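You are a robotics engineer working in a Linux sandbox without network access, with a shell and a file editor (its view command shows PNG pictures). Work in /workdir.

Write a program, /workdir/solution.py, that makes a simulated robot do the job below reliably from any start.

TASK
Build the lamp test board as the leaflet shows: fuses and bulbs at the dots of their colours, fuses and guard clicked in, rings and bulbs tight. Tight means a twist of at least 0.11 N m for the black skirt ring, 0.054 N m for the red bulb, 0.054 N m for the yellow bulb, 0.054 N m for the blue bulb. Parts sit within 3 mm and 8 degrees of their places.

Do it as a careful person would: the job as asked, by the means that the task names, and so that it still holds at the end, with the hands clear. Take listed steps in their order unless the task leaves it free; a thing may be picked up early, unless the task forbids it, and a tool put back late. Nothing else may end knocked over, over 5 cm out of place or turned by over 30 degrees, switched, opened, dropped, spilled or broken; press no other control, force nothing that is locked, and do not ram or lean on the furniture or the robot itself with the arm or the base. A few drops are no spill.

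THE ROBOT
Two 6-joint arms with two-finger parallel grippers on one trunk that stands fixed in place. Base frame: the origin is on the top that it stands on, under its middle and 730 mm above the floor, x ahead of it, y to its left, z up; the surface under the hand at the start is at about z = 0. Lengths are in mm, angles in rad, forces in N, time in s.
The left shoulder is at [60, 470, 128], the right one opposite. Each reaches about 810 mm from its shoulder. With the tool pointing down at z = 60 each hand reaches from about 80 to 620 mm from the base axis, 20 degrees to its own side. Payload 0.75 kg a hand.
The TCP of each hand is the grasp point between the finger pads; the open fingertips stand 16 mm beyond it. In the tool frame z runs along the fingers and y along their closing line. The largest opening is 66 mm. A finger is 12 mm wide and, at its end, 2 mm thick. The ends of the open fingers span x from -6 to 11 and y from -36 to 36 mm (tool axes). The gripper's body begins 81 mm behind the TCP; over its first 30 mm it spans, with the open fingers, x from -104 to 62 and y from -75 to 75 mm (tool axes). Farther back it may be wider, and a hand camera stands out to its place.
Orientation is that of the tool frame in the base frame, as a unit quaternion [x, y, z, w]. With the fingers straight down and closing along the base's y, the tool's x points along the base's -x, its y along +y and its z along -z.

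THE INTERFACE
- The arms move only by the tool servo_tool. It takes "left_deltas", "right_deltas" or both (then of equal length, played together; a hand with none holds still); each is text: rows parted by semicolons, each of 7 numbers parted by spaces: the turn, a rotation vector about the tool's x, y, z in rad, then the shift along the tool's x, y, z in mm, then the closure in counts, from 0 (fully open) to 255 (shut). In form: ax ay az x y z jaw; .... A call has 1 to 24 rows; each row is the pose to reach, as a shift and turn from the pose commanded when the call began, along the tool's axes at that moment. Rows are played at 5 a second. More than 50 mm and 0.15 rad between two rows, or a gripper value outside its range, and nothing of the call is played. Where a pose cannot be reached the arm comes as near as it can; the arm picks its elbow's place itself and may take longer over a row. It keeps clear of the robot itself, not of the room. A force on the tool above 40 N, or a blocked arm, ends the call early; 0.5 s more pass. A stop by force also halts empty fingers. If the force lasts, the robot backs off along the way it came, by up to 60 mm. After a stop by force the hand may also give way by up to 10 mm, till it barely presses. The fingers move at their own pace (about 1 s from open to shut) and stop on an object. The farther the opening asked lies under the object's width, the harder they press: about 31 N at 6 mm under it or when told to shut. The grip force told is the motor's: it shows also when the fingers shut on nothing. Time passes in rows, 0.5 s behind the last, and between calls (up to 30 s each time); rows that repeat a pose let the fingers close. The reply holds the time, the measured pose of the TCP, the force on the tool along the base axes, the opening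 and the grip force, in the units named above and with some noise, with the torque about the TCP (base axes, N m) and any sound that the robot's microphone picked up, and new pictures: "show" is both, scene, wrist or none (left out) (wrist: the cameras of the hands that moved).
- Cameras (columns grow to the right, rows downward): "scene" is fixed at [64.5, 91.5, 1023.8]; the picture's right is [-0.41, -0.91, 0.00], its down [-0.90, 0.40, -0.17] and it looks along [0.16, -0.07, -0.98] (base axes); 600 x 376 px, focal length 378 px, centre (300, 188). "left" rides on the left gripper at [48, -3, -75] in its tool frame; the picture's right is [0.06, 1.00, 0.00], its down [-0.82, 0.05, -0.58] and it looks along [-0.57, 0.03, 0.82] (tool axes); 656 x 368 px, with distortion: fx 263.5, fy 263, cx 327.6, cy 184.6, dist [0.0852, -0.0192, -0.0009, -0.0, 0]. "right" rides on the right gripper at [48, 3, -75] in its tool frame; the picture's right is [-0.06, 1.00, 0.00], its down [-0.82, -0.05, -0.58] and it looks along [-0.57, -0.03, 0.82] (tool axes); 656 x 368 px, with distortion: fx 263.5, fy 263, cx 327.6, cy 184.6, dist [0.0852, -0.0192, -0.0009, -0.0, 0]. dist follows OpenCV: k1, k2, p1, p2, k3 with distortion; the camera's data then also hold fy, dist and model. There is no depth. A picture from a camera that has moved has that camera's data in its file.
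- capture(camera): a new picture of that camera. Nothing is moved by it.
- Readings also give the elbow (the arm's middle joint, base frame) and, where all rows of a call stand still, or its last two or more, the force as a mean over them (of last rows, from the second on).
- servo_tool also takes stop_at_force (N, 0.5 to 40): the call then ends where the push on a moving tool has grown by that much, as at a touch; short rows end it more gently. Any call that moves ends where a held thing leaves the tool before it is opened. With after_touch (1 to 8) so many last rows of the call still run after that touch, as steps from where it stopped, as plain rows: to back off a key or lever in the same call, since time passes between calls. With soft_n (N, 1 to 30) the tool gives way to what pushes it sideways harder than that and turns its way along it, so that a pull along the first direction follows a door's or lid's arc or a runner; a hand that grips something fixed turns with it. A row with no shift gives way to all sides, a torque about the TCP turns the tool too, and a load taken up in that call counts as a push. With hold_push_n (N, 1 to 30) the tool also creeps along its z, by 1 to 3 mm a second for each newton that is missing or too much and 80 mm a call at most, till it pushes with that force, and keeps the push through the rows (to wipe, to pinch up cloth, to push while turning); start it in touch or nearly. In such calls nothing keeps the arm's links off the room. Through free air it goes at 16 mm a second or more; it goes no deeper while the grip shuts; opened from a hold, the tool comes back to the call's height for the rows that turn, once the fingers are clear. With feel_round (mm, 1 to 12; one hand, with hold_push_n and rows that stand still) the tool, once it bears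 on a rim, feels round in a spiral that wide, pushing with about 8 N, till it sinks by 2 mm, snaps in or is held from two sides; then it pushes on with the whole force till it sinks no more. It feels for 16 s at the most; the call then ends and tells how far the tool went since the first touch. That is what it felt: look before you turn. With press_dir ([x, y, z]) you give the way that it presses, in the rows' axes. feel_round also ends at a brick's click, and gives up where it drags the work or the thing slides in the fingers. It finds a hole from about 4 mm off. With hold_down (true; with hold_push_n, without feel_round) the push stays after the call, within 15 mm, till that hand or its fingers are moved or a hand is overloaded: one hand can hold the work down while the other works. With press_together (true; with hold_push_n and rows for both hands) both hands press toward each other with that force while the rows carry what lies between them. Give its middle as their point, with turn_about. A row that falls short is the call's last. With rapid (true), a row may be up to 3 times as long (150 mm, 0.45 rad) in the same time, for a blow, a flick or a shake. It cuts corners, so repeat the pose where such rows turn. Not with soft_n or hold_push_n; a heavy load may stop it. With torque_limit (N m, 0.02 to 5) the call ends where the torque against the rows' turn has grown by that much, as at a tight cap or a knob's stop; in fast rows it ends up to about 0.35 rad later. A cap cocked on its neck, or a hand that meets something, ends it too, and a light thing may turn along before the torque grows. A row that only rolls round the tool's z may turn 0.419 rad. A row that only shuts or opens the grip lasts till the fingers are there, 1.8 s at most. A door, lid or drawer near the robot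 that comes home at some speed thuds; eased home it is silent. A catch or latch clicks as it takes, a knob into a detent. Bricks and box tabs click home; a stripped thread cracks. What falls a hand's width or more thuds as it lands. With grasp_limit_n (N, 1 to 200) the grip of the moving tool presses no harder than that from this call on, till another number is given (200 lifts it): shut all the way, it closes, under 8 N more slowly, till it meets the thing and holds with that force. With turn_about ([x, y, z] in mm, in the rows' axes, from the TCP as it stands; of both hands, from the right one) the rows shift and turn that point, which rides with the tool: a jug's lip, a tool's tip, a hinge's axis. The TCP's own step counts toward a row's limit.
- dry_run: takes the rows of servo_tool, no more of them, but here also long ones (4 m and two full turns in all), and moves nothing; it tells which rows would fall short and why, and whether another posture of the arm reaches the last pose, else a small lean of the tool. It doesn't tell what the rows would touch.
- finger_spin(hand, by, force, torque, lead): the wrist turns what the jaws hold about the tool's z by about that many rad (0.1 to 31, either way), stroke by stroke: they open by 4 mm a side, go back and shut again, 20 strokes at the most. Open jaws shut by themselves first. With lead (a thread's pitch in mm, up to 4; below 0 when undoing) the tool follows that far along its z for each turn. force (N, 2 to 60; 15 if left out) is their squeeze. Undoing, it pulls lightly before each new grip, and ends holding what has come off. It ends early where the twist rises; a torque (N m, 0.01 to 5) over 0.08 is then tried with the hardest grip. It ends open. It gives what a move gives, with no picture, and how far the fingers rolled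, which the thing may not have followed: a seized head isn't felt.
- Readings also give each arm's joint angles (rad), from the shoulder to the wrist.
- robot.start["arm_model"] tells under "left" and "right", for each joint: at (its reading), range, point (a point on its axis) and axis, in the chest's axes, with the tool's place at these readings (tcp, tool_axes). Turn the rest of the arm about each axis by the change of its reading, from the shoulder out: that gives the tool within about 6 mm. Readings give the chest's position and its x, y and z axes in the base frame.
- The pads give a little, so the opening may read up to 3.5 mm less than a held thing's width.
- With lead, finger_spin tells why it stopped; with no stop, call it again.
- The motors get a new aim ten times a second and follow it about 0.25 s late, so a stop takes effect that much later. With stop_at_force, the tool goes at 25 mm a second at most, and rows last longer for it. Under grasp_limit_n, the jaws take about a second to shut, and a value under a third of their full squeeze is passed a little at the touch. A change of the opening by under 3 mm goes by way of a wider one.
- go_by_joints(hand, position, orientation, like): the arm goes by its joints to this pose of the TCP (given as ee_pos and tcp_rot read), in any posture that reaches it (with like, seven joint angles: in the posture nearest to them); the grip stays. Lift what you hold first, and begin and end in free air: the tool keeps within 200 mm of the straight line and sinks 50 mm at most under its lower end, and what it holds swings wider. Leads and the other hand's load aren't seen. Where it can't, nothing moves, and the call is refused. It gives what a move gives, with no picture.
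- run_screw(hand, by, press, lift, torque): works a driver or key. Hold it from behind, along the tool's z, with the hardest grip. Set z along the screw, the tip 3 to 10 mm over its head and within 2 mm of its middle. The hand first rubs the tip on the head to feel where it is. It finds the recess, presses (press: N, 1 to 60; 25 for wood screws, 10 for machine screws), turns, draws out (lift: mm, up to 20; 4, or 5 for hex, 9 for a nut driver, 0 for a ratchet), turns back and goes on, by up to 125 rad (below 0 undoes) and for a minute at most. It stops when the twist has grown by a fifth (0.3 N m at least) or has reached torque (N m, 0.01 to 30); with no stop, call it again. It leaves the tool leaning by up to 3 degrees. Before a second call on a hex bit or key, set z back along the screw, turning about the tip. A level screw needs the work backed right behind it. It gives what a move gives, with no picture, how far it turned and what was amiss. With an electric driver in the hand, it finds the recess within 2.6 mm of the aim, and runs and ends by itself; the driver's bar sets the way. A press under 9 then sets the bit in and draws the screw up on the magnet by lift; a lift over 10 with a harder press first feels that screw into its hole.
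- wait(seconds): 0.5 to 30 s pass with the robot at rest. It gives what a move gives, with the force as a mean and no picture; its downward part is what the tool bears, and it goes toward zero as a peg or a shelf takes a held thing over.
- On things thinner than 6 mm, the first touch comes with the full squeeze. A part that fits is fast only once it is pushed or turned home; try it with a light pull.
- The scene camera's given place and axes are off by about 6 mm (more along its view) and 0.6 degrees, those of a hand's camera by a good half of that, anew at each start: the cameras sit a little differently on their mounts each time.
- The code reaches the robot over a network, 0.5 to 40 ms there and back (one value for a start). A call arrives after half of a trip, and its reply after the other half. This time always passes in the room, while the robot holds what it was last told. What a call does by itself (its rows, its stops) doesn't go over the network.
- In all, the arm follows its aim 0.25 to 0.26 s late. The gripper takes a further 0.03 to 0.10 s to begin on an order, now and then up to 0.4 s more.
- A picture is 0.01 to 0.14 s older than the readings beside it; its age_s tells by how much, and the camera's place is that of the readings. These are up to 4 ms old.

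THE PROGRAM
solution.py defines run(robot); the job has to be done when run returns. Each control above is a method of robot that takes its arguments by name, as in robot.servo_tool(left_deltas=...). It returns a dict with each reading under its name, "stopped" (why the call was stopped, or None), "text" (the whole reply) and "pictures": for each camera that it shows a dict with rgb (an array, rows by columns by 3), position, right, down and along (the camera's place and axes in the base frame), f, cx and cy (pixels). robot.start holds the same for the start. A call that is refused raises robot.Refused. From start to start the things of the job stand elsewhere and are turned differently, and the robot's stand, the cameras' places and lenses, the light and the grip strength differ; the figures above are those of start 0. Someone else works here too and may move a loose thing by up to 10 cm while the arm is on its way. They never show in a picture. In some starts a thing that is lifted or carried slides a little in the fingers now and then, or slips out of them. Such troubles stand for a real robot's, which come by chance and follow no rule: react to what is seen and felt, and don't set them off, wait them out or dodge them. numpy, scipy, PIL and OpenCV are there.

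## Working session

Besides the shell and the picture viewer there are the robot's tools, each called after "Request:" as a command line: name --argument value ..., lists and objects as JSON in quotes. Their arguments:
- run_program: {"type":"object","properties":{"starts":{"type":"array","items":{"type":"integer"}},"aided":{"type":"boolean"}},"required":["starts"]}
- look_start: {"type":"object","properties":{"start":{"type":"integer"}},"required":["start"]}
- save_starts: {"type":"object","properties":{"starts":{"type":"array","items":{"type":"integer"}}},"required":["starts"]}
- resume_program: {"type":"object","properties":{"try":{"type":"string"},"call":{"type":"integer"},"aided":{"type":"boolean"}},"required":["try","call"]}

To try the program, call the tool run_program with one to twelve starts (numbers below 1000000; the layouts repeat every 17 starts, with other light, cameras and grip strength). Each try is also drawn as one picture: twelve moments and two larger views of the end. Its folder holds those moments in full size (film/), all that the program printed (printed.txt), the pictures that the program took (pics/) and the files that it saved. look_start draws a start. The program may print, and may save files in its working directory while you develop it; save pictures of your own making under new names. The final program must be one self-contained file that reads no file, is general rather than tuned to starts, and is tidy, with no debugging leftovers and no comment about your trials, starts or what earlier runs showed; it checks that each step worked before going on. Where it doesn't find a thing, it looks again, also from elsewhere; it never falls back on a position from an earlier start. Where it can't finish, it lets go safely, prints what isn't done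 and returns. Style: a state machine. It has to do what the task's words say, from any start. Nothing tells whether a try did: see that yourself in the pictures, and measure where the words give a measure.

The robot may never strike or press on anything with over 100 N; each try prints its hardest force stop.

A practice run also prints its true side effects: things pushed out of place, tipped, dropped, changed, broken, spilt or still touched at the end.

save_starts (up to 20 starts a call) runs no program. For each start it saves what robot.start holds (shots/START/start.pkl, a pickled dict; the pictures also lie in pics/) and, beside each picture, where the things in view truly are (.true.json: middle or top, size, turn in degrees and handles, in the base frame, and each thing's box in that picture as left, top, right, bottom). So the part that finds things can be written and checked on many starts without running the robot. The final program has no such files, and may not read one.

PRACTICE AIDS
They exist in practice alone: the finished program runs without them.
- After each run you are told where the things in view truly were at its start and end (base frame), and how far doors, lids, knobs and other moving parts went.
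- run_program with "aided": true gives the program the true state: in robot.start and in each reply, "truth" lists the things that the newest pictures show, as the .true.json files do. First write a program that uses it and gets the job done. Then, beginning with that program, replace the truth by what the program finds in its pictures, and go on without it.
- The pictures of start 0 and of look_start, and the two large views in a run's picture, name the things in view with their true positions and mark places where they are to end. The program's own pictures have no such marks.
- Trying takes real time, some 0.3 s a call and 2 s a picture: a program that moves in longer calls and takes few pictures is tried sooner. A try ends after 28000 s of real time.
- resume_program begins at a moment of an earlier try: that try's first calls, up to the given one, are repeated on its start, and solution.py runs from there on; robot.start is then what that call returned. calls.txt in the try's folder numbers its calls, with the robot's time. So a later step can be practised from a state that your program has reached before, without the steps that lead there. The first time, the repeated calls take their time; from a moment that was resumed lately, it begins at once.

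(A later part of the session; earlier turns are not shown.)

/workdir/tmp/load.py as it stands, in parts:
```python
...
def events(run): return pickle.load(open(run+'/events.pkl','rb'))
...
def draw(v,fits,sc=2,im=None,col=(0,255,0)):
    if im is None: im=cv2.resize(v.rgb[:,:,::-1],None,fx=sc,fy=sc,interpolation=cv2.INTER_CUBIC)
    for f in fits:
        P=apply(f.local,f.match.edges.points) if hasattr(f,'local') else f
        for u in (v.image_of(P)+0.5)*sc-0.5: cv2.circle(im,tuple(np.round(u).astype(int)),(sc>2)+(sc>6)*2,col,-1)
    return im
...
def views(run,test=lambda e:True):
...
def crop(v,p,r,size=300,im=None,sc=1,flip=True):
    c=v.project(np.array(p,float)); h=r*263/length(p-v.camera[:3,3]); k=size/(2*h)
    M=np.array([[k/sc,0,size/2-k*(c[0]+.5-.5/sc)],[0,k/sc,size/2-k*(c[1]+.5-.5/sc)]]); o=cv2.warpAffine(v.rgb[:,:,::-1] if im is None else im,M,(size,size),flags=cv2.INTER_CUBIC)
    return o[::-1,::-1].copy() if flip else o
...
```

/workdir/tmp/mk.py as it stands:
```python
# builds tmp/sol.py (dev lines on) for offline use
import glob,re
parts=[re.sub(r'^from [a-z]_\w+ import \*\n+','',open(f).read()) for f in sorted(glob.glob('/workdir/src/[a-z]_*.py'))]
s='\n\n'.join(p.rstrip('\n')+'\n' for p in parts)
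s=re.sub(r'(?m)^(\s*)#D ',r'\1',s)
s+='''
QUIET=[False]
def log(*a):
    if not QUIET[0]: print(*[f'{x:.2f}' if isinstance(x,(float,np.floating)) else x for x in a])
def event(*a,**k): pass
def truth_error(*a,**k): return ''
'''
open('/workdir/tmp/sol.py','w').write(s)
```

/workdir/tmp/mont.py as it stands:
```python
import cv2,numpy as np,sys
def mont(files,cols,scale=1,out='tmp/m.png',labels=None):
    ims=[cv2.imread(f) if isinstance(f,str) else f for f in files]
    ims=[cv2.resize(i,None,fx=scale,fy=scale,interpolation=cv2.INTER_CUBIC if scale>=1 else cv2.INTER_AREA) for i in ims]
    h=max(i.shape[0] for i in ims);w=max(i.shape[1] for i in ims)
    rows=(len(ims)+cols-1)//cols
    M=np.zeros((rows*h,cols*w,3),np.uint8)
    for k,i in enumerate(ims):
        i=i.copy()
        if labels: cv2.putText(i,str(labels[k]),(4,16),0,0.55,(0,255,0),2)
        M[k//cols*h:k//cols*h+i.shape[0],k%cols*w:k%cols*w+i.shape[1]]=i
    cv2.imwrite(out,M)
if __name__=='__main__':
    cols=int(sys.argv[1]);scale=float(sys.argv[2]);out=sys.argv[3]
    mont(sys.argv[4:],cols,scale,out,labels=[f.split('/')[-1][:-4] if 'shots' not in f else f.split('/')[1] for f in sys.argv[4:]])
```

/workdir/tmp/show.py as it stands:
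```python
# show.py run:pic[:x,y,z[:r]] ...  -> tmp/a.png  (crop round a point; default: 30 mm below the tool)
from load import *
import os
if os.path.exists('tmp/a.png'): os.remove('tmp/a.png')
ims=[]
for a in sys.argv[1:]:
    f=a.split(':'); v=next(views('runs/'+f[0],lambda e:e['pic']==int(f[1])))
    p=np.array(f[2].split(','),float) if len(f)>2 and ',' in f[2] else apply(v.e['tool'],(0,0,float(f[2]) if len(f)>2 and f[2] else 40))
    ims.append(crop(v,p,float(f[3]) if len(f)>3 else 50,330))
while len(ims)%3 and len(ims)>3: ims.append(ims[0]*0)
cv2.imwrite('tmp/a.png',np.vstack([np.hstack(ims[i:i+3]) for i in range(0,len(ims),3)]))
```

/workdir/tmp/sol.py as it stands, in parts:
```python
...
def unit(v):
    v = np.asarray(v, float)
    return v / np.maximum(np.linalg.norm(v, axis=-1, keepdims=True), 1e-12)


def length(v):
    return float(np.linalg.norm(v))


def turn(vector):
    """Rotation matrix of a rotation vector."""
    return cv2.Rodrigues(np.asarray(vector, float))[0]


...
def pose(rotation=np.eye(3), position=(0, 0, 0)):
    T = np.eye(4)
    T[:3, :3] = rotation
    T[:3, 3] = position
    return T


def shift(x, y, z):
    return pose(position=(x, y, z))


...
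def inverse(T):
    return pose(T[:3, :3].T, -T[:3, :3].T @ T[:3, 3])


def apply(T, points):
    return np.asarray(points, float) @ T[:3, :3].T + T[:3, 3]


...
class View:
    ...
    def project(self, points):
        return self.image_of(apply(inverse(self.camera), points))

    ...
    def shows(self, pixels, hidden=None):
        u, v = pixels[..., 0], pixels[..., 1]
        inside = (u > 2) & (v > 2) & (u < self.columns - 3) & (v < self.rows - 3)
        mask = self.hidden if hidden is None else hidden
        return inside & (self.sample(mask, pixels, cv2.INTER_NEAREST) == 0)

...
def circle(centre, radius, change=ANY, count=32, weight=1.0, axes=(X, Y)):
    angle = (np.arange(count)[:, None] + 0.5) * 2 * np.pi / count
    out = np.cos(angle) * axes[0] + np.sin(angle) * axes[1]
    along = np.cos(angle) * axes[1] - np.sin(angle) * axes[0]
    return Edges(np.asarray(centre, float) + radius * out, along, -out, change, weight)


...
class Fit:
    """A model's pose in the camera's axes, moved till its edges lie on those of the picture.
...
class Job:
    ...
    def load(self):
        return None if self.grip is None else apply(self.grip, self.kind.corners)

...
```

```bash
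cd /workdir
for d in runs/028_*; do echo "== $d"; grep -h "DROP\|AFTER SEARCH\|Traceback\|TROUBLE" $d/log.txt | grep -v provoked | sed 's/array//g; s/  */ /g' | cut -c1-170 | awk '/AFTER/{n++; if(n>2) next} /DROP/{n=0;t=0} /TROUBLE/{t++; if(t>2) next} {print}' ; done
```

```text
== runs/028_start103
[237 p47 364s] DROP cream foot row 10 of 16 low 67.31 [293.82 42.99 92.49]
[245 p49 378s] AFTER SEARCH [188.2 96.4 11.8 -0.4 0.2 82.5] [([338.0, 109.0, 31.0], 0), ([195.0, 92.0, 12.0], 180), ([341.0, 204.0, 31.0], 0)]
[257 p51 393s] TROUBLE the fingers missed the cream foot
[267 p52 403s] TROUBLE the fingers missed the cream foot
[328 p78 551s] AFTER SEARCH None [([338.0, 109.0, 31.0], 0), ([195.0, 92.0, 12.0], 180), ([341.0, 204.0, 31.0], 0)]
== runs/028_start104
[68 p27 156s] DROP yellow fuse row 4 of 8 low 49.04 [278.12 -94.33 65.45]
[74 p28 163s] AFTER SEARCH [ 341. -117.6 7. 0.4 -0.4 90.4] [([347.0, -119.0, 5.0], 13)]
[222 p48 344s] DROP cream foot row 2 of 27 low 69.87 [347.4 285.8 96.43]
[228 p49 352s] AFTER SEARCH [345.9 284.8 -0.7 -0.1 0.1 13.8] [([293.0, 143.0, 12.0], 0), ([175.0, 274.0, 12.0], 0), ([352.0, 284.0, 12.0], 0)]
[287 p56 425s] DROP cream foot row 10 of 10 low 30.09 [280.75 -1.44 56.15]
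[293 p57 433s] AFTER SEARCH [283.4 1.2 -0.3 0.1 -0.1 119.6] [([289.0, 0.0, 12.0], 0), ([188.0, -43.0, 31.0], 0), ([194.0, 52.0, 31.0], 0)]
[331 p61 482s] DROP brass shell row 3 of 18 low 64.76 [ 468.38 -384.54 95.69]
[337 p62 490s] AFTER SEARCH [ 475.2 -386.6 2.8 -0.2 0.1 24.8] [([42.0, -175.0, 13.0], 0), ([480.0, -388.0, 13.0], 0), ([10.0, -114.0, 13.0], 0)]
[379 p67 536s] DROP brass shell row 7 of 12 low 64.55 [ 106.91 -110.23 95.88]
[399 p74 585s] AFTER SEARCH [ 51.5 -153.7 16.4 3.4 -0.6 43.5] [([56.0, -177.0, 15.0], 90), ([184.0, -138.0, 40.0], 0), ([10.0, -114.0, 13.0], 0)]
[418 p80 636s] AFTER SEARCH [ 356.8 -152.2 0.4 -0.3 -0.1 -158.2] [([56.0, -177.0, 15.0], 90), ([184.0, -138.0, 40.0], 0), ([10.0, -114.0, 13.0], 0)]
[623 p150 1105s] TROUBLE the right arm stopped: stopped in row 4 (right hand): the force on the tool passed its limit at 44 N (the readings are from after the stop); the 
== runs/028_start105
[68 p27 153s] DROP yellow fuse row 4 of 8 low 43.07 [321.14 66.52 59.89]
[74 p28 160s] AFTER SEARCH [382.9 50.4 8.8 0.2 -0.2 93.4] [([386.0, 47.0, 5.0], 31)]
[85 p29 173s] TROUBLE the fingers missed the yellow fuse
[262 p47 396s] DROP cream foot row 3 of 10 low 43.81 [395.35 316.58 70.31]
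[268 p48 403s] AFTER SEARCH [423. 368.2 1.2 0.1 0.1 114.5] [([231.0, 358.0, 12.0], 0), ([157.0, 222.0, 12.0], 0), ([427.0, 367.0, 12.0], 0)]
[305 p53 445s] DROP cream foot row 3 of 18 low 68.47 [230.19 356.79 94.52]
[311 p54 453s] AFTER SEARCH [231.2 357.7 3.4 0.8 -0. 128. ] [([235.0, 357.0, 12.0], 0), ([157.0, 222.0, 12.0], 0), ([322.0, 182.0, 31.0], 0)]
[526 p75 734s] DROP black ring row 10 of 15 low 61.14 [186.62 -35.17 87.84]
[534 p77 747s] AFTER SEARCH [-31.7 29.3 2.2 -1.9 14.9 -0.5] [([265.0, -135.0, 14.0], 0), ([216.0, -125.0, 22.0], 94), ([311.0, -8.0, 43.0], 0)]
== runs/028_start106
[69 p27 155s] DROP yellow fuse row 2 of 7 low 42.71 [364.18 40.01 59.37]
[75 p28 162s] AFTER SEARCH [407.4 34.7 9.3 -0.3 0.3 80.9] [([404.0, 40.0, 14.0], 0)]
[167 p38 274s] DROP clear guard row 7 of 14 low 52.48 [402.97 -22.08 75.27]
[173 p39 282s] AFTER SEARCH [465.6 -58.1 -1. -1. -1. 96.3] []
[209 p44 327s] AFTER SEARCH [534.1 387.3 -0.6 0.2 0.2 110.9] [([531.0, 394.0, 12.0], 0), ([500.0, 115.0, 12.0], 0), ([353.0, 267.0, 12.0], 0)]
[273 p51 404s] DROP cream foot row 3 of 18 low 84.09 [501.27 112.5 111.26]
[279 p52 410s] AFTER SEARCH [502.8 108.7 -4.9 -0.7 0.2 91.7] [([328.0, 164.0, 31.0], 0), ([499.0, 115.0, 12.0], 0), ([329.0, 69.0, 31.0], 0)]
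[292 p53 431s] TROUBLE the left arm stopped: stopped in row 9 (left hand): the held thing left the tool; the commanded pose is now the measured one
[298 p54 442s] AFTER SEARCH [502.5 114.8 -2.8 0. 0.2 95.9] [([328.0, 164.0, 31.0], 0), ([500.0, 121.0, 12.0], 0), ([329.0, 69.0, 31.0], 0)]
[440 p69 625s] DROP black ring row 4 of 8 low 54.63 [362.45 -97.16 81.74]
[446 p70 632s] AFTER SEARCH [ 425.8 -185.9 0.5 0.5 0.8 -5.9] [([63.0, -92.0, 14.0], 0), ([330.0, -156.0, 14.0], 0), ([426.0, -181.0, 14.0], 180)]
[581 p106 846s] AFTER SEARCH None [([63.0, -92.0, 14.0], 0), ([330.0, -156.0, 14.0], 0), ([425.0, -182.0, 14.0], 180)]
== runs/028_start107
[70 p27 159s] DROP blue fuse row 4 of 7 low 46.57 [328.32 -45.92 62.9 ]
[76 p28 167s] AFTER SEARCH [405.5 -53.6 0.1 0.4 -0.4 94.8] [([400.0, -53.0, 5.0], 150)]
[90 p29 186s] DROP yellow fuse row 7 of 7 low 50.01 [276.67 14.52 67.34]
[104 p34 211s] AFTER SEARCH [311.9 11.1 14.7 0.5 -0.4 100.9] [([307.0, 10.0, 24.0], 13)]
[144 p39 266s] DROP red fuse row 5 of 10 low 46.55 [339.72 -13.72 62.55]
[182 p54 359s] AFTER SEARCH [ 402.3 -388.2 8. 0. -0. 176.9] [([387.0, -71.0, 5.0], 0)]
[226 p71 470s] AFTER SEARCH [ 417.8 -380.9 48.9 -0. 0. 88. ] [([387.0, -71.0, 5.0], 0)]
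== runs/028_start108
[69 p27 158s] DROP red fuse row 3 of 13 low 42.85 [ 269.36 -179.76 58.06]
[75 p28 165s] AFTER SEARCH [ 277.4 -227.4 0.4 0.1 -0.4 27.8] [([278.0, -228.0, 5.0], 2)]
[136 p41 256s] AFTER SEARCH [ 548. -125.3 -3.7 0.3 -0.3 96.6] [([278.0, -228.0, 5.0], 2)]
[230 p71 435s] DROP clear guard row 2 of 17 low 75.02 [417.17 7.25 98.91]
[236 p72 442s] AFTER SEARCH [421. 11.3 -0.5 0.1 0.3 110.8] []
[323 p83 548s] TROUBLE the left arm stopped: stopped in row 5 (left hand): the held thing left the tool; the commanded pose is now the measured one
[328 p84 554s] AFTER SEARCH [126.9 341. 0.4 -0.4 -0.1 90.9] [([132.0, 340.0, 12.0], 0), ([176.0, 177.0, 31.0], 0), ([192.0, -12.0, 31.0], 0)]
[340 p85 568s] DROP cream foot row 2 of 17 low 61.62 [130.13 334.33 86.32]
[346 p86 575s] AFTER SEARCH [128.6 336.7 0.3 -0.2 -0.1 90.6] [([133.0, 336.0, 12.0], 0), ([176.0, 177.0, 31.0], 0), ([192.0, -12.0, 31.0], 0)]
[387 p90 628s] DROP brass shell row 2 of 25 low 60.16 [ 415.62 -298.69 93.08]
[393 p91 634s] AFTER SEARCH [ 416.3 -298.6 0.4 0.4 -0.1 153.4] [([54.0, -217.0, 13.0], 0), ([109.0, -286.0, 13.0], 0), ([419.0, -300.0, 13.0], 0)]
[399 p93 643s] AFTER SEARCH [ 469. -310. 1.8 -0. -0.4 -27.8] [([54.0, -217.0, 13.0], 0), ([109.0, -286.0, 13.0], 0), ([472.0, -312.0, 13.0], 0)]
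[444 p97 698s] DROP brass shell row 4 of 23 low 62.44 [ 107.63 -274.44 92.26]
[450 p98 705s] AFTER SEARCH [ 107.4 -283.9 0.8 0.9 0.7 156.8] [([54.0, -217.0, 13.0], 0), ([108.0, -285.0, 13.0], 0), ([193.0, -12.0, 40.0], 0)]
[486 p102 755s] DROP brass shell row 9 of 9 low 36.27 [102.97 -22.44 67.66]
[492 p103 762s] AFTER SEARCH [ 96.7 -60.6 -0.5 0.7 -0.4 78.5] [([98.0, -60.0, 13.0], 0), ([184.0, 82.0, 40.0], 0), ([193.0, -12.0, 40.0], 0)]
[790 p133 1212s] DROP yellow bulb row 2 of 11 low 61.62 [332.42 108.24 118.71]
[796 p134 1219s] AFTER SEARCH [331.7 108.1 5. -0. -0. -0. ] [([335.0, 106.0, 41.0], 0)]
[876 p146 1354s] DROP red bulb row 3 of 13 low 67.77 [329.94 167.73 126. ]
[882 p147 1361s] AFTER SEARCH [330.4 162.3 4.2 -0. 0. -0. ] [([334.0, 163.0, 41.0], 9)]
== runs/028_start110
[98 p30 192s] DROP blue fuse row 7 of 8 low 52.57 [ 222.26 -175.71 68.86]
[112 p35 217s] AFTER SEARCH [ 266.3 -164.2 23.2 0.2 -0.2 83.8] [([267.0, -165.0, 24.0], 0)]
[148 p39 257s] DROP yellow fuse row 2 of 8 low 42.05 [343.71 -93.32 57.93]
[154 p40 265s] AFTER SEARCH [374.4 -76.2 9.9 -0.5 0.1 153.4] [([376.0, -77.0, 9.0], 120)]
[164 p41 282s] TROUBLE the fingers missed the yellow fuse
[221 p47 350s] DROP clear guard row 3 of 10 low 42.87 [ 371.3 -169.3 64.82]
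[227 p48 358s] AFTER SEARCH [ 475.9 -191.1 -17.2 -6.4 -5.7 86.7] []
[230 p49 367s] AFTER SEARCH [708.6 400.2 0.4 -24.4 -26.1 88.1] [([463.0, -191.0, 17.0], 142)]
[263 p60 429s] TROUBLE the fingers missed the clear guard
[342 p91 625s] TROUBLE the left arm stopped: stopped in row 17 (left hand): the force on the tool passed its limit at 40 N (the readings are from after the stop); the com
== runs/028_start111
[73 p27 157s] TROUBLE the fingers missed the yellow fuse
[111 p31 205s] DROP red fuse row 2 of 11 low 40.25 [391.89 -53.22 55.49]
[117 p32 213s] AFTER SEARCH [413.4 -74.9 13.8 0.2 -0.2 87.9] [([418.0, -72.0, 14.0], 0)]
[277 p49 411s] DROP cream foot row 10 of 12 low 45.46 [318.65 176.04 70.08]
[293 p55 441s] AFTER SEARCH [304.3 238.4 13.4 -16.3 16.7 88.7] [([306.0, 247.0, 21.0], 21), ([184.0, 168.0, 12.0], 0), ([329.0, 70.0, 31.0], 0)]
[328 p59 483s] DROP cream foot row 3 of 19 low 66.30 [181.04 166.01 94.63]
[334 p60 491s] AFTER SEARCH [181.6 167.6 0.4 0.1 -0. 22.2] [([329.0, 164.0, 31.0], 0), ([184.0, 170.0, 12.0], 0), ([329.0, 70.0, 31.0], 0)]
[368 p64 532s] DROP brass shell row 3 of 12 low 63.94 [173.52 56.78 96.55]
[376 p66 548s] AFTER SEARCH [476.2 137.6 2.8 0.8 -8.9 78.4] [([199.0, 37.0, 15.0], 90), ([157.0, -30.0, 13.0], 0), ([124.0, -93.0, 13.0], 0)]
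[387 p67 564s] DROP brass shell row 5 of 12 low 65.88 [188.65 -13.11 98.18]
[393 p68 572s] AFTER SEARCH [173. -60.8 0.1 -0.5 0.3 4. ] [([199.0, 37.0, 15.0], 90), ([177.0, -60.0, 13.0], 0), ([124.0, -93.0, 13.0], 0)]
[472 p78 697s] AFTER SEARCH [422.3 -33.5 0.4 0.2 -0.1 -11.8] [([199.0, 37.0, 15.0], 90), ([329.0, 69.0, 40.0], 0), ([329.0, -24.0, 40.0], 0)]
== runs/028_start112
[204 p44 310s] AFTER SEARCH [277.5 386.3 0.2 -0.1 0.4 62.7] [([432.0, 267.0, 12.0], 0), ([315.0, 196.0, 12.0], 0), ([272.0, 389.0, 12.0], 0)]
[305 p56 436s] DROP brass shell row 2 of 13 low 59.07 [ 469.78 -265.55 92.04]
[316 p59 461s] AFTER SEARCH [ 410.8 -206.7 -8. -21.1 10.3 -153.2] [([170.0, -99.0, 13.0], 0), ([469.0, -293.0, 15.0], 90)]
[403 p88 653s] AFTER SEARCH [ 465.6 -297.2 0.1 0. -0.3 -7.3] [([313.0, -15.0, 40.0], 0), ([469.0, -293.0, 15.0], 90), ([489.0, 104.0, 13.0], 0)]
== runs/028_start113
[92 p30 184s] DROP red fuse row 7 of 10 low 50.45 [227.71 20.72 65.8 ]
[98 p31 191s] AFTER SEARCH [277.5 -32.4 26.2 0. -0. 93.9] [([282.0, -34.0, 24.0], 9)]
[272 p51 394s] DROP brass shell row 2 of 12 low 60.08 [ 355.83 -265.34 91.63]
[278 p52 401s] AFTER SEARCH [ 352.7 -265.6 2.9 0.6 -0.5 61.1] [([122.0, -49.0, 13.0], 0), ([461.0, -261.0, 13.0], 0), ([357.0, -267.0, 13.0], 0)]
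[288 p53 412s] DROP brass shell row 2 of 16 low 59.31 [ 459.71 -258.43 91.91]
[294 p54 420s] AFTER SEARCH [ 463. -253.4 16. 0. 0.1 128.3] [([122.0, -49.0, 13.0], 0), ([472.0, -253.0, 13.0], 0), ([357.0, -267.0, 13.0], 0)]
[351 p61 485s] DROP brass shell row 5 of 12 low 65.97 [150.19 -18.56 98.98]
[357 p62 493s] AFTER SEARCH [107.6 -70.9 1.1 -0.1 -0.1 61.1] [([111.0, -72.0, 15.0], 90), ([271.0, -2.0, 40.0], 0), ([357.0, -267.0, 13.0], 0)]
[403 p71 580s] AFTER SEARCH [357.8 -51.6 -0.7 0.2 -0.1 158.8] [([111.0, -72.0, 15.0], 90), ([271.0, -2.0, 40.0], 0), ([274.0, -96.0, 40.0], 0)]
```

```bash
cd /workdir; cat tmp/load.py; grep -n "def hand_points" -A16 src/*.py | cut -d- -f3- ; sed -n '/^class Edges/,$p' src/b_view.py
```

```text
import sys,pickle,glob,json; sys.path[:0]=['tmp','src']
import cv2,numpy as np
from mont import mont
np.set_printoptions(precision=2,suppress=True,linewidth=200)
def pics(run): return sorted([f for f in glob.glob(run+'/pics/*.png') if not f.split('/')[-1].startswith('000_')],key=lambda f:int(f.split('/')[-1].split('_')[0]))
def picture(f):
    d=json.load(open(f[:-4]+'.json')); d['rgb']=cv2.imread(f)[:,:,::-1].copy(); return d
def events(run): return pickle.load(open(run+'/events.pkl','rb'))
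import mk
from sol import *
import sol
class Fake:
    def __init__(s,run,E=None):
        E=E or events(run); s.start=dict(E[0]['start']); s.start['pictures']={n:picture(f'{run}/pics/000_{n}.png') for n in('left','right','scene')}
def draw(v,fits,sc=2,im=None,col=(0,255,0)):
    if im is None: im=cv2.resize(v.rgb[:,:,::-1],None,fx=sc,fy=sc,interpolation=cv2.INTER_CUBIC)
    for f in fits:
        P=apply(f.local,f.match.edges.points) if hasattr(f,'local') else f
        for u in (v.image_of(P)+0.5)*sc-0.5: cv2.circle(im,tuple(np.round(u).astype(int)),(sc>2)+(sc>6)*2,col,-1)
    return im
def outline(v,im,sc=2,mask=None):
    cs,_=cv2.findContours(cv2.resize(v.hidden if mask is None else mask,None,fx=sc,fy=sc,interpolation=0),cv2.RETR_LIST,1); cv2.drawContours(im,cs,-1,(255,255,0),1); return im
def views(run,test=lambda e:True):
    P=pics(run);E=events(run); cal=[e for e in E if e['kind']=='calibrated']; rb=Fake(run,E); arms={n:Arm(rb,n) for n in('left','right')}
    for a,o,m in zip(arms.values(),cal[0]['offsets'],cal[0]['mounts']): a.offsets,a.mount=o,m
    G=cal[0].get('gains')
    if G is None:
        W=pickle.load(open('/workdir/tmp/wb.pkl','rb')); G={}
        for n in arms:
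            g=BOARD_COLOUR/W[run.split('/')[-1],n][1] if (run.split('/')[-1],n) in W else np.ones((1,3)); G[n]=np.median(g/g[:,1:2],0)*np.median(g[:,1])**.7
    for e in E:
        if e['kind']=='view' and test(e):
            v=View(picture(P[e['pic']-1]),e['q'],G[e['arm']]); a=arms[e['arm']]; v.camera=a.camera_at(v.q); hide_fingers(v,a.mount,e['width']); v.e=e; v.arm=a; v.run=run; v.board=cal[0]['board']; yield v
def crop(v,p,r,size=300,im=None,sc=1,flip=True):
    c=v.project(np.array(p,float)); h=r*263/length(p-v.camera[:3,3]); k=size/(2*h)
    M=np.array([[k/sc,0,size/2-k*(c[0]+.5-.5/sc)],[0,k/sc,size/2-k*(c[1]+.5-.5/sc)]]); o=cv2.warpAffine(v.rgb[:,:,::-1] if im is None else im,M,(size,size),flags=cv2.INTER_CUBIC)
    return o[::-1,::-1].copy() if flip else o
def kinds(): return [Fuse(c) for c in COLOURS]+[Guard(),Foot(),Shell(),Ring()]+[Bulb(c) for c in COLOURS]
def same(k,t): return t['name'].split()[-1]==k.name.split()[-1] and t['name'].split()[0]==k.name.split()[0]
def tmid(t):
    c=np.array(t['centre'])
    if t['name'].endswith('bulb'): c=c+14*Z if t['tilt']<30 else c+14*level(np.radians(t['yaw']+90))
    return c
def alltruth(E,upto=10**9):
    T=[]
    for e in E:
        if e['n']>upto: break
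        for t in e.get('truth') or []:
            if not any(u['name']==t['name'] and length(np.subtract(u['centre'],t['centre']))<10 for u in T): T.append(t)
    return T
def lp(T): return np.r_[T[:3,3],np.degrees(turn_vector(T[:3,:3]))].round(1)
src/f_room.py:19:def hand_points(width):
    """Points on the outside of the gripper, in the tool's axes."""
    finger = [(x, y, z) for z, xs, ys in ((15.5, (-1, 8.5), (0, 2)), (7, (-4.5, 10), (1, 5.7)), (-2, (-7.5, 12), (2, 9.6)),
                                          (-15, (-12, 15), (3, 15)), (-32, (-18, 18), (5, 23)),
                                          (-55, (-27, 32), (7, 26))) for x in xs for y in ys]
    body = [(x, y, -81) for x in (-35, 0, 35) for y in (-75, -40, 0, 40, 75)]
    brackets = [(x, y, z) for x, z in ((-104, -81), (-70, -81), (65, -62), (80, -85)) for y in (-25, 25)]
    return np.vstack(on_fingers(finger, width) + [body, brackets])


class Solids:
    """Upright prisms round sets of corners."""

    def __init__(self, bodies):
        angles = np.arange(16) * np.pi / 8
        turns = [np.radians(cv2.minAreaRect(body[:, :2].astype(np.float32))[2]) + angles for body in bodies]
        self.normals = np.array([[np.cos(a), np.sin(a)] for a in turns]).reshape(-1, 2, 16)
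class Edges:
    """Points on edges: place, direction, the side that is 'inside' and the colour change toward it."""

    def __init__(self, points, along, inward, change=ANY, weight=1.0):
        self.points = np.asarray(points, float).reshape(-1, 3)
        self.along = np.broadcast_to(along, self.points.shape)
        self.inward = np.broadcast_to(inward, self.points.shape)
        self.change = np.broadcast_to(change, self.points.shape)
        self.weight = np.broadcast_to(weight, len(self.points))

    def fields(self):
        return self.points, self.along, self.inward, self.change, self.weight

    def __len__(self):
        return len(self.points)

    def __getitem__(self, keep):
        return Edges(*(field[keep] for field in self.fields()))

    def moved(self, T):
        R = T[:3, :3]
        return Edges(apply(T, self.points), self.along @ R.T, self.inward @ R.T, self.change, self.weight)


def joined(parts):
    return Edges(*(np.concatenate(field) for field in zip(*(part.fields() for part in parts))))


def line(a, b, inward, change=ANY, step=2.0, weight=1.0):
    a, b = np.asarray(a, float), np.asarray(b, float)
    count = max(1, round(length(b - a) / step))
    share = (np.arange(count)[:, None] + 0.5) / count
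    return Edges(a + share * (b - a), unit(b - a), inward, change, weight)


def circle(centre, radius, change=ANY, count=32, weight=1.0, axes=(X, Y)):
    angle = (np.arange(count)[:, None] + 0.5) * 2 * np.pi / count
    out = np.cos(angle) * axes[0] + np.sin(angle) * axes[1]
    along = np.cos(angle) * axes[1] - np.sin(angle) * axes[0]
    return Edges(np.asarray(centre, float) + radius * out, along, -out, change, weight)


def rectangle(centre, half_x, half_y, change=ANY, step=2.0, weight=1.0):
    centre = np.asarray(centre, float)
    sides = []
    for sign in (-1, 1):
        for u, v, a, b in ((X, Y, half_x, half_y), (Y, X, half_y, half_x)):
            middle = centre + sign * b * v
            sides.append(line(middle - (a - 0.7) * u, middle + (a - 0.7) * u, -sign * v, change, step, weight))
    return joined(sides)


def flanks(eye, a, b, radius, change=ANY, step=2.0, weight=1.0):
    """The two lines where a cylinder from a to b turns away from the eye."""
    a, b = np.asarray(a, float), np.asarray(b, float)
    axis = unit(b - a)
    toward = eye - a - axis * np.dot(eye - a, axis)
    cosine = min(radius / max(length(toward), 1e-6), 1.0)
    lines = []
    for sign in (-1, 1):
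        out = cosine * unit(toward) + sign * np.sqrt(1 - cosine ** 2) * np.cross(axis, unit(toward))
        lines.append(line(a + radius * out, b + radius * out, -out, change, step, weight))
    return joined(lines)[:None if cosine < 0.9 else 0]


def ball_rim(eye, centre, radius, change=ANY, count=48):
    toward = eye - np.asarray(centre, float)
    cosine = radius / length(toward)
    u = unit(np.cross(toward, [0.31, 0.57, 0.13]))
    v = np.cross(unit(toward), u)
    middle = centre + unit(toward) * radius * cosine
    return circle(middle, radius * np.sqrt(max(1 - cosine ** 2, 0.01)), change, count, axes=(u, v))


def facing(edges, eye, slack=0.0):
    """Which points of a circle lie on the side of their cylinder that is turned to the eye."""
    return (unit(eye - edges.points) * edges.inward).sum(1) < -slack


def box_rim(eye, low, high, change=ANY, step=2.0, creases=0.0):
    """The outline of a box as the eye sees it; with a weight for them, also the edges between its visible faces."""
    corners, edges = np.array([low, high], float), [line(0 * X, X, Y)[:0]]
    shown = np.array([eye < corners[0], eye > corners[1]])
    for axis, i, j in itertools.product(range(3), (0, 1), (0, 1)):
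        u, v = (axis + 1) % 3, (axis + 2) % 3
        ends = corners.copy()
        ends[:, u], ends[:, v] = corners[i, u], corners[j, v]
        inward = unit(corners.mean(0) - ends.mean(0))
        if shown[i, u] != shown[j, v]:
            edges.append(line(*ends, inward, change, step))
        elif shown[i, u] and creases:
            edges.append(line(*ends, unit(np.cross(ends[1] - ends[0], eye - ends[0])), ANY, step, creases))
    edges = joined(edges)
    return edges[np.abs((unit(eye - edges.points) * edges.along).sum(1)) < 0.93]


def beside(edges, eye, radius, bottom, top):
    """Those edge points that an upright cylinder round the origin does not hide."""
    points, sight = edges.points, eye - edges.points
    shares = np.clip((np.array([[bottom], [top]]) - points[:, 2]) / (sight[:, 2] + 1e-9), 0, 1)
    nearest = -(points * sight)[:, :2].sum(1) / ((sight[:, :2] ** 2).sum(1) + 1e-9)
    passing = points + sight * np.clip(nearest, shares.min(0), shares.max(0))[:, None]
    return edges[(np.hypot(passing[:, 0], passing[:, 1]) > radius) | (shares.max(0) == 0)]


class Match:
    """The steps of colour that a picture shows across a model's edges."""

    STEP = 0.5
    FAINT = 0.09

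    def __init__(self, view, edges, local, reach, hidden=None):
        seen = edges.moved(local)
        pixels = view.image_of(seen.points)
        keep = view.shows(pixels, hidden) & (seen.points[:, 2] > 10)
        self.view, self.edges, self.pixels = view, edges[keep], pixels[keep]
        seen = seen[keep]
        along = unit(view.image_of(seen.points + 0.2 * seen.along) - self.pixels)
        normal = np.c_[-along[:, 1], along[:, 0]]
        inward = view.image_of(seen.points + 0.2 * seen.inward) - self.pixels
        self.normal = normal * np.where((normal * inward).sum(1) < 0, -1, 1)[:, None]
        steps = np.arange(-reach - 1.5, reach + 1.6, self.STEP)
        path = self.pixels[:, None] + steps[None, :, None] * self.normal[:, None]
        tone = sum(view.sample(view.tone, path + side * along[:, None]) for side in (-1.2, 0, 1.2)) / 3
        light = tone ** 2
        rise = (light[:, 3:] - light[:, :-3]) / (3 * self.STEP)
        slope = self.measure(rise)
        strength = self.measure((tone[:, 3:] - tone[:, :-3]) / (3 * self.STEP))[:, 1:-1]
        before, here, after = slope[:, :-2], slope[:, 1:-1], slope[:, 2:]
        peak = (here >= before) & (here > after) & (strength > self.FAINT)
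        peak &= view.shows(path[:, 2:-3], hidden)
        bend = np.minimum(before - 2 * here + after, -1e-6)
        self.offset = steps[2:-3] + self.STEP * (0.5 + np.clip(0.5 * (before - after) / bend, -0.5, 0.5))
        self.strength = np.where(peak, strength, 0.0)

    def __len__(self):
        return len(self.pixels)

    def measure(self, rise):
        """The rise in the colour that each edge expects, or in any colour."""
        change = self.edges.change[:, None]
        return np.where(change.any(2), (rise * change).sum(2), np.linalg.norm(rise, axis=2))

    def across(self, local):
        """How far each model point has moved across its edge, in pixels."""
        pixels = self.view.image_of(apply(local, self.edges.points))
        return ((pixels - self.pixels) * self.normal).sum(1)

    def nearest(self, across, scale):
        """For each point the miss of the likeliest step, and how much it counts."""
        miss = self.offset - across[:, None]
        merit = self.strength / (self.strength + 0.5) / (1 + (miss / scale) ** 2)
        rows, best = np.arange(len(miss)), merit.argmax(1)
        miss, merit = miss[rows, best], merit[rows, best]
        return miss, merit / (1 + (miss / scale) ** 2) * self.edges.weight

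    def best_slide(self, reach):
        """How far each point goes across its edge when the whole model slides to where it meets the most steps."""
        merit = self.strength ** 2 / (self.strength ** 2 + 0.3 ** 2) * self.edges.weight[:, None]
        merit = np.max([np.roll(merit, k, 1) * (1 - (k / 4.5) ** 2) for k in range(-3, 4)], 0)
        slides = np.array(list(itertools.product(np.arange(-reach, reach + 0.1), repeat=2)))
        slides = slides[np.hypot(*slides.T) <= reach]
        across = slides @ self.normal.T
        columns = np.clip(((across + reach) / self.STEP + 1).astype(int), 0, merit.shape[1] - 1)
        return across[merit[np.arange(len(merit)), columns].sum(1).argmax()]

    def support(self, local):
        """The share of the model's edges that the picture confirms."""
        near = np.abs(self.offset - self.across(local)[:, None]) < 1.0
        strength = (self.strength * near).max(1)
        return float(np.average(np.minimum(strength / 0.25, 1.0), weights=self.edges.weight))


class Fit:
    """A model's pose in the camera's axes, moved till its edges lie on those of the picture.

    place(values) gives that pose; spread tells how far each value is expected to be from zero.
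    """

    def __init__(self, view, edges_for, place, spread, reaches=(8, 4, 2.5), hidden=None, start=None):
        spread = np.asarray(spread, float)
        values = np.zeros(len(spread)) if start is None else np.array(start, float)
        nudges = np.diag(np.minimum(spread, 1.0) * 1e-3)
        self.support, self.count, self.share = 0.0, 0, 0.0
        self.information = np.zeros((len(spread),) * 2)
        for reach in reaches:
            local = place(values)
            edges = edges_for(inverse(local)[:3, 3])
            match = Match(view, edges, local, reach, hidden)
            if len(match) < 8:
                break
            slopes = np.stack([match.across(place(values + d)) / d.sum() for d in nudges], 1)
            origin = values
            if reach > 4:
                weighted = 0.3 * slopes.T * match.edges.weight
                values = values + np.linalg.solve(weighted @ slopes + np.diag(spread ** -2),
                                                  weighted @ match.best_slide(reach))
            for scale in np.geomspace(min(0.6 * reach, 2 + 0.1 * reach), np.clip(0.15 * reach, 0.6, 1.5), 6):
                miss, weight = match.nearest(slopes @ (values - origin), scale)
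                self.information = 2.0 * (slopes.T * weight) @ slopes
                pull = 2.0 * slopes.T @ (weight * miss) - values / spread ** 2
                values = values + np.linalg.solve(self.information + np.diag(spread ** -2), pull)
        else:
            self.support = match.support(place(values))
            self.count, self.share = len(match), len(match) / len(edges)
        self.match, self.values, self.local = match, values, place(values)
        self.covariance = np.linalg.inv(self.information + np.diag(spread ** -2))
```

```bash
cd /workdir; python3 tmp/show.py 028_start103:49:195,92,12 028_start103:50:195,92,12 028_start104:68:56,-177,15:35 028_start111:65:199,37,15:35 028_start112:57:469,-293,15:35 028_start113:63:111,-72,15:35 028_start105:76:216,-125,22:45 028_start106:71:426,-181,14:40 028_start107:40:387,-71,5:60
```

```text
(no output)
```

View /workdir/tmp/a.png

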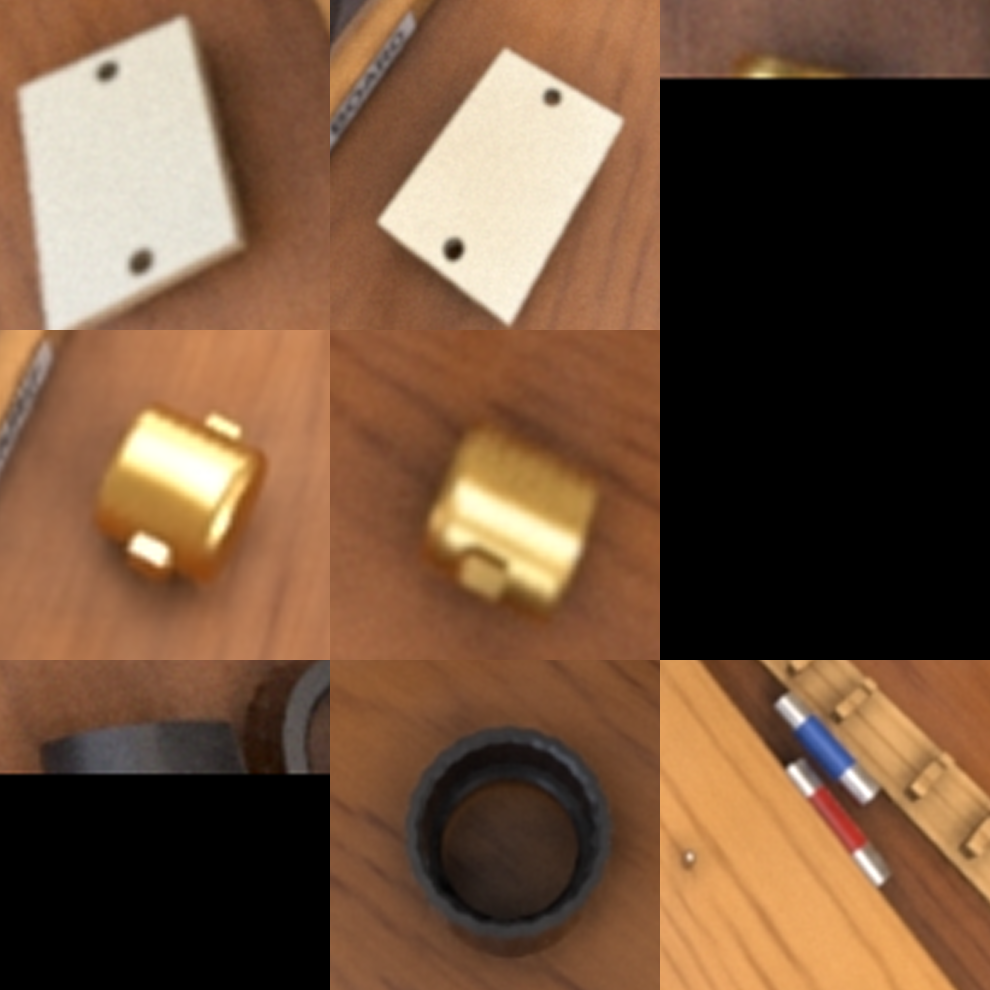

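```bash
cd /workdir; cat > tmp/top.py <<'E'
# collects views of toppled parts -> tmp/top.pkl : (run,pic,name,centre,yaw,tilt,dist)
from load import *
out=[]
for run in sorted(sum((glob.glob('runs/'+g) for g in sys.argv[1:]),[])):
    E=events(run)
    if not any(e['kind']=='calibrated' for e in E): continue
    def tops(e): return [t for t in e.get('truth') or [] if t['name'].split()[-1] in('foot','shell','ring','guard') and t['tilt']>35]
    for v in views(run,lambda e:bool(tops(e))):
        for t in tops(v.e):
            c=np.array(t['centre']); ps=c+np.array([[0,0,0],[12,0,0],[-12,0,0],[0,12,0],[0,-12,0]])
            if v.shows(v.project(ps),v.hidden).all() and unit(v.camera[:3,3]-c)[2]>.55: out.append((run,v.e['pic'],t['name'],c,t['yaw'],t['tilt'],length(c-v.camera[:3,3])))
pickle.dump(out,open('tmp/top.pkl','wb'))
import collections; C=collections.defaultdict(list)
for r,p,n,c,y,t,d in out: C[r[5:],n,tuple((c/8).round()*8),t].append(f'{p}:{d:.0f}')
for k,v in C.items(): print(k[0],k[1],np.array(k[2]),k[3],' '.join(v))
E
python3 tmp/top.py '020_start3[78]' '028*'; python3 - <<'E'
import pickle
E=pickle.load(open('/workdir/runs/028_start110/events.pkl','rb'))
for e in E[::-1]:
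    g=[t for t in e.get('truth') or [] if 'guard' in t['name']]
    if g: print(e['pic'],g[0]); break
E
for s in 104 105 107 110 111 112 113; do grep -h "stock\|  seen" runs/028_start$s/log.txt | awk '{gsub(/[][]/,"",$1); if ($1+0>100) print}' | grep "none at" | awk '{print $2,$4,($4=="stock"?$7:$5)}' | tr '\n' ';' | cut -c1-420; echo; done
```

```text
020_start37 brass lamp shell [296. 128.  32.] 90 38:252 46:350 48:268 50:191 53:259 54:181 55:223
020_start37 brass lamp shell [176. -24.  16.] 90 42:266
020_start37 brass lamp shell [168. -40.  16.] 90 46:264 47:194 53:390 61:293
020_start37 black skirt ring [ 136. -168.   24.] 94 61:363
020_start38 cream holder foot [392. 168.  16.] 173 32:280 34:278 42:391 48:363 49:199 50:258 51:197 52:177 53:271 56:278 57:232 58:184 59:233 61:190
020_start38 cream holder foot [496.  32.  16.] 98 36:284 42:357 44:379 55:220 63:431
020_start38 brass lamp shell [272.  48.  48.] 49 40:232 44:349 48:251 53:167
020_start38 brass lamp shell [320. -64.  32.] 90 42:242 44:281 46:326
020_start38 brass lamp shell [272.  48.  48.] 50 56:239 63:310 65:290
020_start38 cream holder foot [392. 168.  16.] 174 63:321
020_start38 black skirt ring [72.  0. 16.] 180 63:388
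020_start38 cream holder foot [392. 176.  16.] 180 65:263
020_start38 cream holder foot [496.  24.  16.] 100 65:337
028_start103 cream holder foot [192.  96.  16.] 180 49:287 50:192 51:149 52:149 53:148 54:295 55:294 56:293 59:306 60:348 65:291 70:371 71:446 76:355 81:305 82:202 83:152 84:149 85:149 86:149
028_start104 brass lamp shell [  56. -176.   16.] 90 69:294 70:276 74:504 75:195 76:292 77:298 78:301 93:503 94:199 95:295 96:300 97:173 98:270 99:270 100:270 107:461 108:201 109:298 110:304 111:296 115:504 120:434 126:474 129:457 134:503 139:434 145:313 146:368
028_start105 black skirt ring [ 216. -128.   24.] 94 77:271 78:129
028_start106 black skirt ring [ 424. -184.   16.] 180 70:273 71:190 72:149 81:145 82:283 83:280 84:281 97:320 98:381 100:425 103:347 106:447 126:192 127:143 128:281 129:280 130:278 143:320 144:380 146:424 149:349 152:446 165:321 166:187 167:142
028_start106 black skirt ring [328. -24.  72.] 178 73:114
028_start106 black skirt ring [328. -24.  72.] 174 74:114 75:114 76:113
028_start106 black skirt ring [328. -24.  80.] 174 77:113 78:114
028_start106 black skirt ring [328. -24.  72.] 173 79:114
028_start106 black skirt ring [ 424. -184.   48.] 176 80:114
028_start106 black skirt ring [144.   0.  48.] 179 168:108
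028_start106 black skirt ring [152.   8.  16.] 180 169:134
028_start106 black skirt ring [328. 160.  80.] 180 170:98 173:98 175:98 176:98
028_start106 black skirt ring [328. 160.  80.] 178 171:97
028_start106 black skirt ring [328. 160.  80.] 177 172:98 180:101 181:101 183:101
028_start106 black skirt ring [328. 160.  80.] 179 174:98 182:101
028_start106 black skirt ring [152.   8.  40.] 176 177:100
028_start106 black skirt ring [152.   0.  16.] 180 178:137
028_start106 black skirt ring [328. 160.  72.] 176 179:102
028_start110 clear fuse guard [ 464. -192.   16.] 142 56:445 58:296 59:201 60:171 62:302 64:204 65:300 86:364
028_start111 brass lamp shell [200.  40.  16.] 90 65:270 66:268 68:253 78:441 90:319 91:372 92:202 93:301 94:299 95:296 98:318 99:373 111:320 112:373 118:319 119:182 120:280 121:282 122:280 125:318 126:372 135:320 136:373
028_start112 brass lamp shell [ 472. -296.   16.] 90 57:259 58:262 59:272 63:213 64:287 66:311 78:326 80:429 82:417 83:278 85:415 88:369 89:178 90:282 91:281 92:280 97:300 105:178 106:282 107:281 108:279 118:227 119:290 124:372 136:326 138:429 140:417 141:278 143:415 146:369
028_start113 brass lamp shell [112. -72.  16.] 90 62:278 66:180 67:281 68:281 69:280 76:419 81:421 96:421 101:351 102:370 107:338 108:409 119:421 125:204 126:308 127:299 128:309
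88 {'name': 'clear fuse guard', 'centre': [463.0, -191.0, 17.0], 'size': [154.0, 26.0, 22.0], 'yaw': -93.0, 'tilt': 142, 'foot_top_z': [0.0, 33.0]}
p68 stock 0.51;p72 stock 0.59;p72 stock 0.54;p73 stock 0.57;p74 stock 0.67;p74 stock 0.52;p78 stock 0.49;p80 stock 0.63;p80 stock 0.57;p81 seen 0.53;p82 stock 0.65;p82 stock 0.60;p86 seen 0.00;p88 stock 0.54;p88 stock 0.53;p89 stock 0.53;p89 stock 0.51;p91 stock 0.59;p91 stock 0.56;p92 stock 0.56;p92 stock 0.51;p93 stock 0.61;p94 seen 0.01;p102 stock 0.61;p102 stock 0.53;p103 seen 0.46;p104 stock 0.63;p104 stock 0.56

p76 stock 0.48;p77 stock 0.60;p77 stock 0.53;p77 stock 0.52;

p34 stock 0.50;p34 stock 0.49;p42 stock 0.57;p42 stock 0.51;p44 stock 0.48;p49 stock 0.55;p49 stock 0.55;p49 stock 0.53;p53 stock 0.55;p53 stock 0.49;p54 stock 0.62;p54 stock 0.50;p54 stock 0.49;p55 seen 0.66;p56 seen 0.62;p57 stock 0.58;p57 stock 0.58;p57 stock 0.58;p59 stock 0.54;p61 stock 0.50;p66 stock 0.55;p66 stock 0.55;p66 stock 0.55;p66 stock 0.52;p70 stock 0.55;p70 stock 0.50;p71 stock 0.62;p71 stock 0.51;p7

p35 stock 0.53;p35 stock 0.53;p40 stock 0.54;p40 stock 0.54;p48 stock 0.75;p49 stock 0.63;p50 stock 0.50;p56 stock 0.66;p56 stock 0.65;p57 seen 0.46;p58 stock 0.63;p59 seen 0.63;p60 seen 0.69;p61 seen 0.49;p64 seen 0.52;p80 stock 0.50;p90 stock 0.49;p91 stock 0.61;

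p32 stock 0.55;p32 stock 0.53;p60 stock 0.54;p66 stock 0.67;p66 stock 0.51;p66 stock 0.50;p75 seen 0.33;p76 stock 0.59;p76 stock 0.58;p77 stock 0.56;p78 stock 0.62;p78 stock 0.60;p79 seen 0.57;p80 stock 0.56;p81 stock 0.64;p81 stock 0.61;p82 seen 0.46;p83 stock 0.61;p83 stock 0.60;p84 seen 0.07;p89 stock 0.51;p91 stock 0.53;p93 stock 0.53;p94 stock 0.58;p94 stock 0.56;p97 stock 0.55;p100 stock 0.51;p102 stock 0.60;p1

p57 stock 0.57;p57 stock 0.50;p59 stock 0.62;p63 seen 0.50;p64 stock 0.50;p65 stock 0.50;p66 stock 0.52;p68 stock 0.59;p68 stock 0.58;p69 stock 0.51;p74 stock 0.56;p75 stock 0.48;p78 stock 0.53;p79 stock 0.60;p79 stock 0.53;p84 stock 0.52;p84 stock 0.51;p85 stock 0.57;p85 stock 0.56;p85 stock 0.54;p88 stock 0.59;p90 stock 0.57;p91 stock 0.53;p94 stock 0.64;p94 stock 0.58;p94 stock 0.57;p95 seen 0.66;p96 seen 0.34;p97

p52 stock 0.61;p52 stock 0.50;p68 stock 0.58;p68 stock 0.56;p70 stock 0.55;p71 stock 0.64;p71 stock 0.61;p71 stock 0.60;p71 stock 0.59;p72 seen 0.47;p73 stock 0.67;p73 stock 0.56;p74 seen 0.41;p75 stock 0.51;p76 stock 0.52;p77 stock 0.60;p78 stock 0.56;p79 stock 0.60;p79 stock 0.59;p80 stock 0.57;p80 stock 0.56;p81 stock 0.50;p82 stock 0.58;p84 stock 0.68;p84 stock 0.57;p85 stock 0.56;p86 stock 0.61;p86 stock 0.57;p8
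```

```bash
cd /workdir; rm -f tmp/a.png; cat > tmp/r1.py <<'E'
from load import *
ims=[]
def ov(run,pic,c,T,E,r):
    v=next(views('runs/'+run,lambda e:e['pic']==pic)); im=None
    if E is not None:
        f=Fit(v,lambda eye:E[0],lambda x:inverse(v.camera)@shift(*x)@T,[5,5,.3],(20,8,4,2.5)); print(f.values,f.support)
        im=draw(v,[apply(f.local,e.points) for e in E],5)
    ims.append(crop(v,np.array(c,float),r,330,im,5 if im is not None else 1))
F=pose(turn(X*np.pi))
E=[circle(0*Z,21.6,count=24),circle(0*Z,19,count=16),circle(14*Z,19,count=10),circle(14*Z,16,count=10),circle(28*Z,16.8,count=10)]
ov('028_start106',72,(425,-182,14),shift(425,-182,28)@F,E,30)
ov('028_start106',169,(152,8,14),shift(152,8,28)@F,E,34)
ov('028_start106',169,(152,8,14),None,None,34)
ov('028_start105',78,(216,-125,22),None,None,40)
ov('028_start111',119,(199,37,15),None,None,30)
ov('028_start112',89,(469,-293,15),None,None,30)
ov('028_start104',97,(56,-177,15),None,None,30)
ov('028_start113',66,(111,-72,15),None,None,30)
ov('028_start110',59,(463,-191,17),None,None,100)
cv2.imwrite('tmp/a.png',np.vstack([np.hstack(ims[i:i+3]) for i in range(0,len(ims),3)]))
E
python3 tmp/r1.py
```

```text
[-0.45 -4.48 -0.11] 1.0
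[ 1.29  0.58 -0.  ] 0.5767832572261492
```

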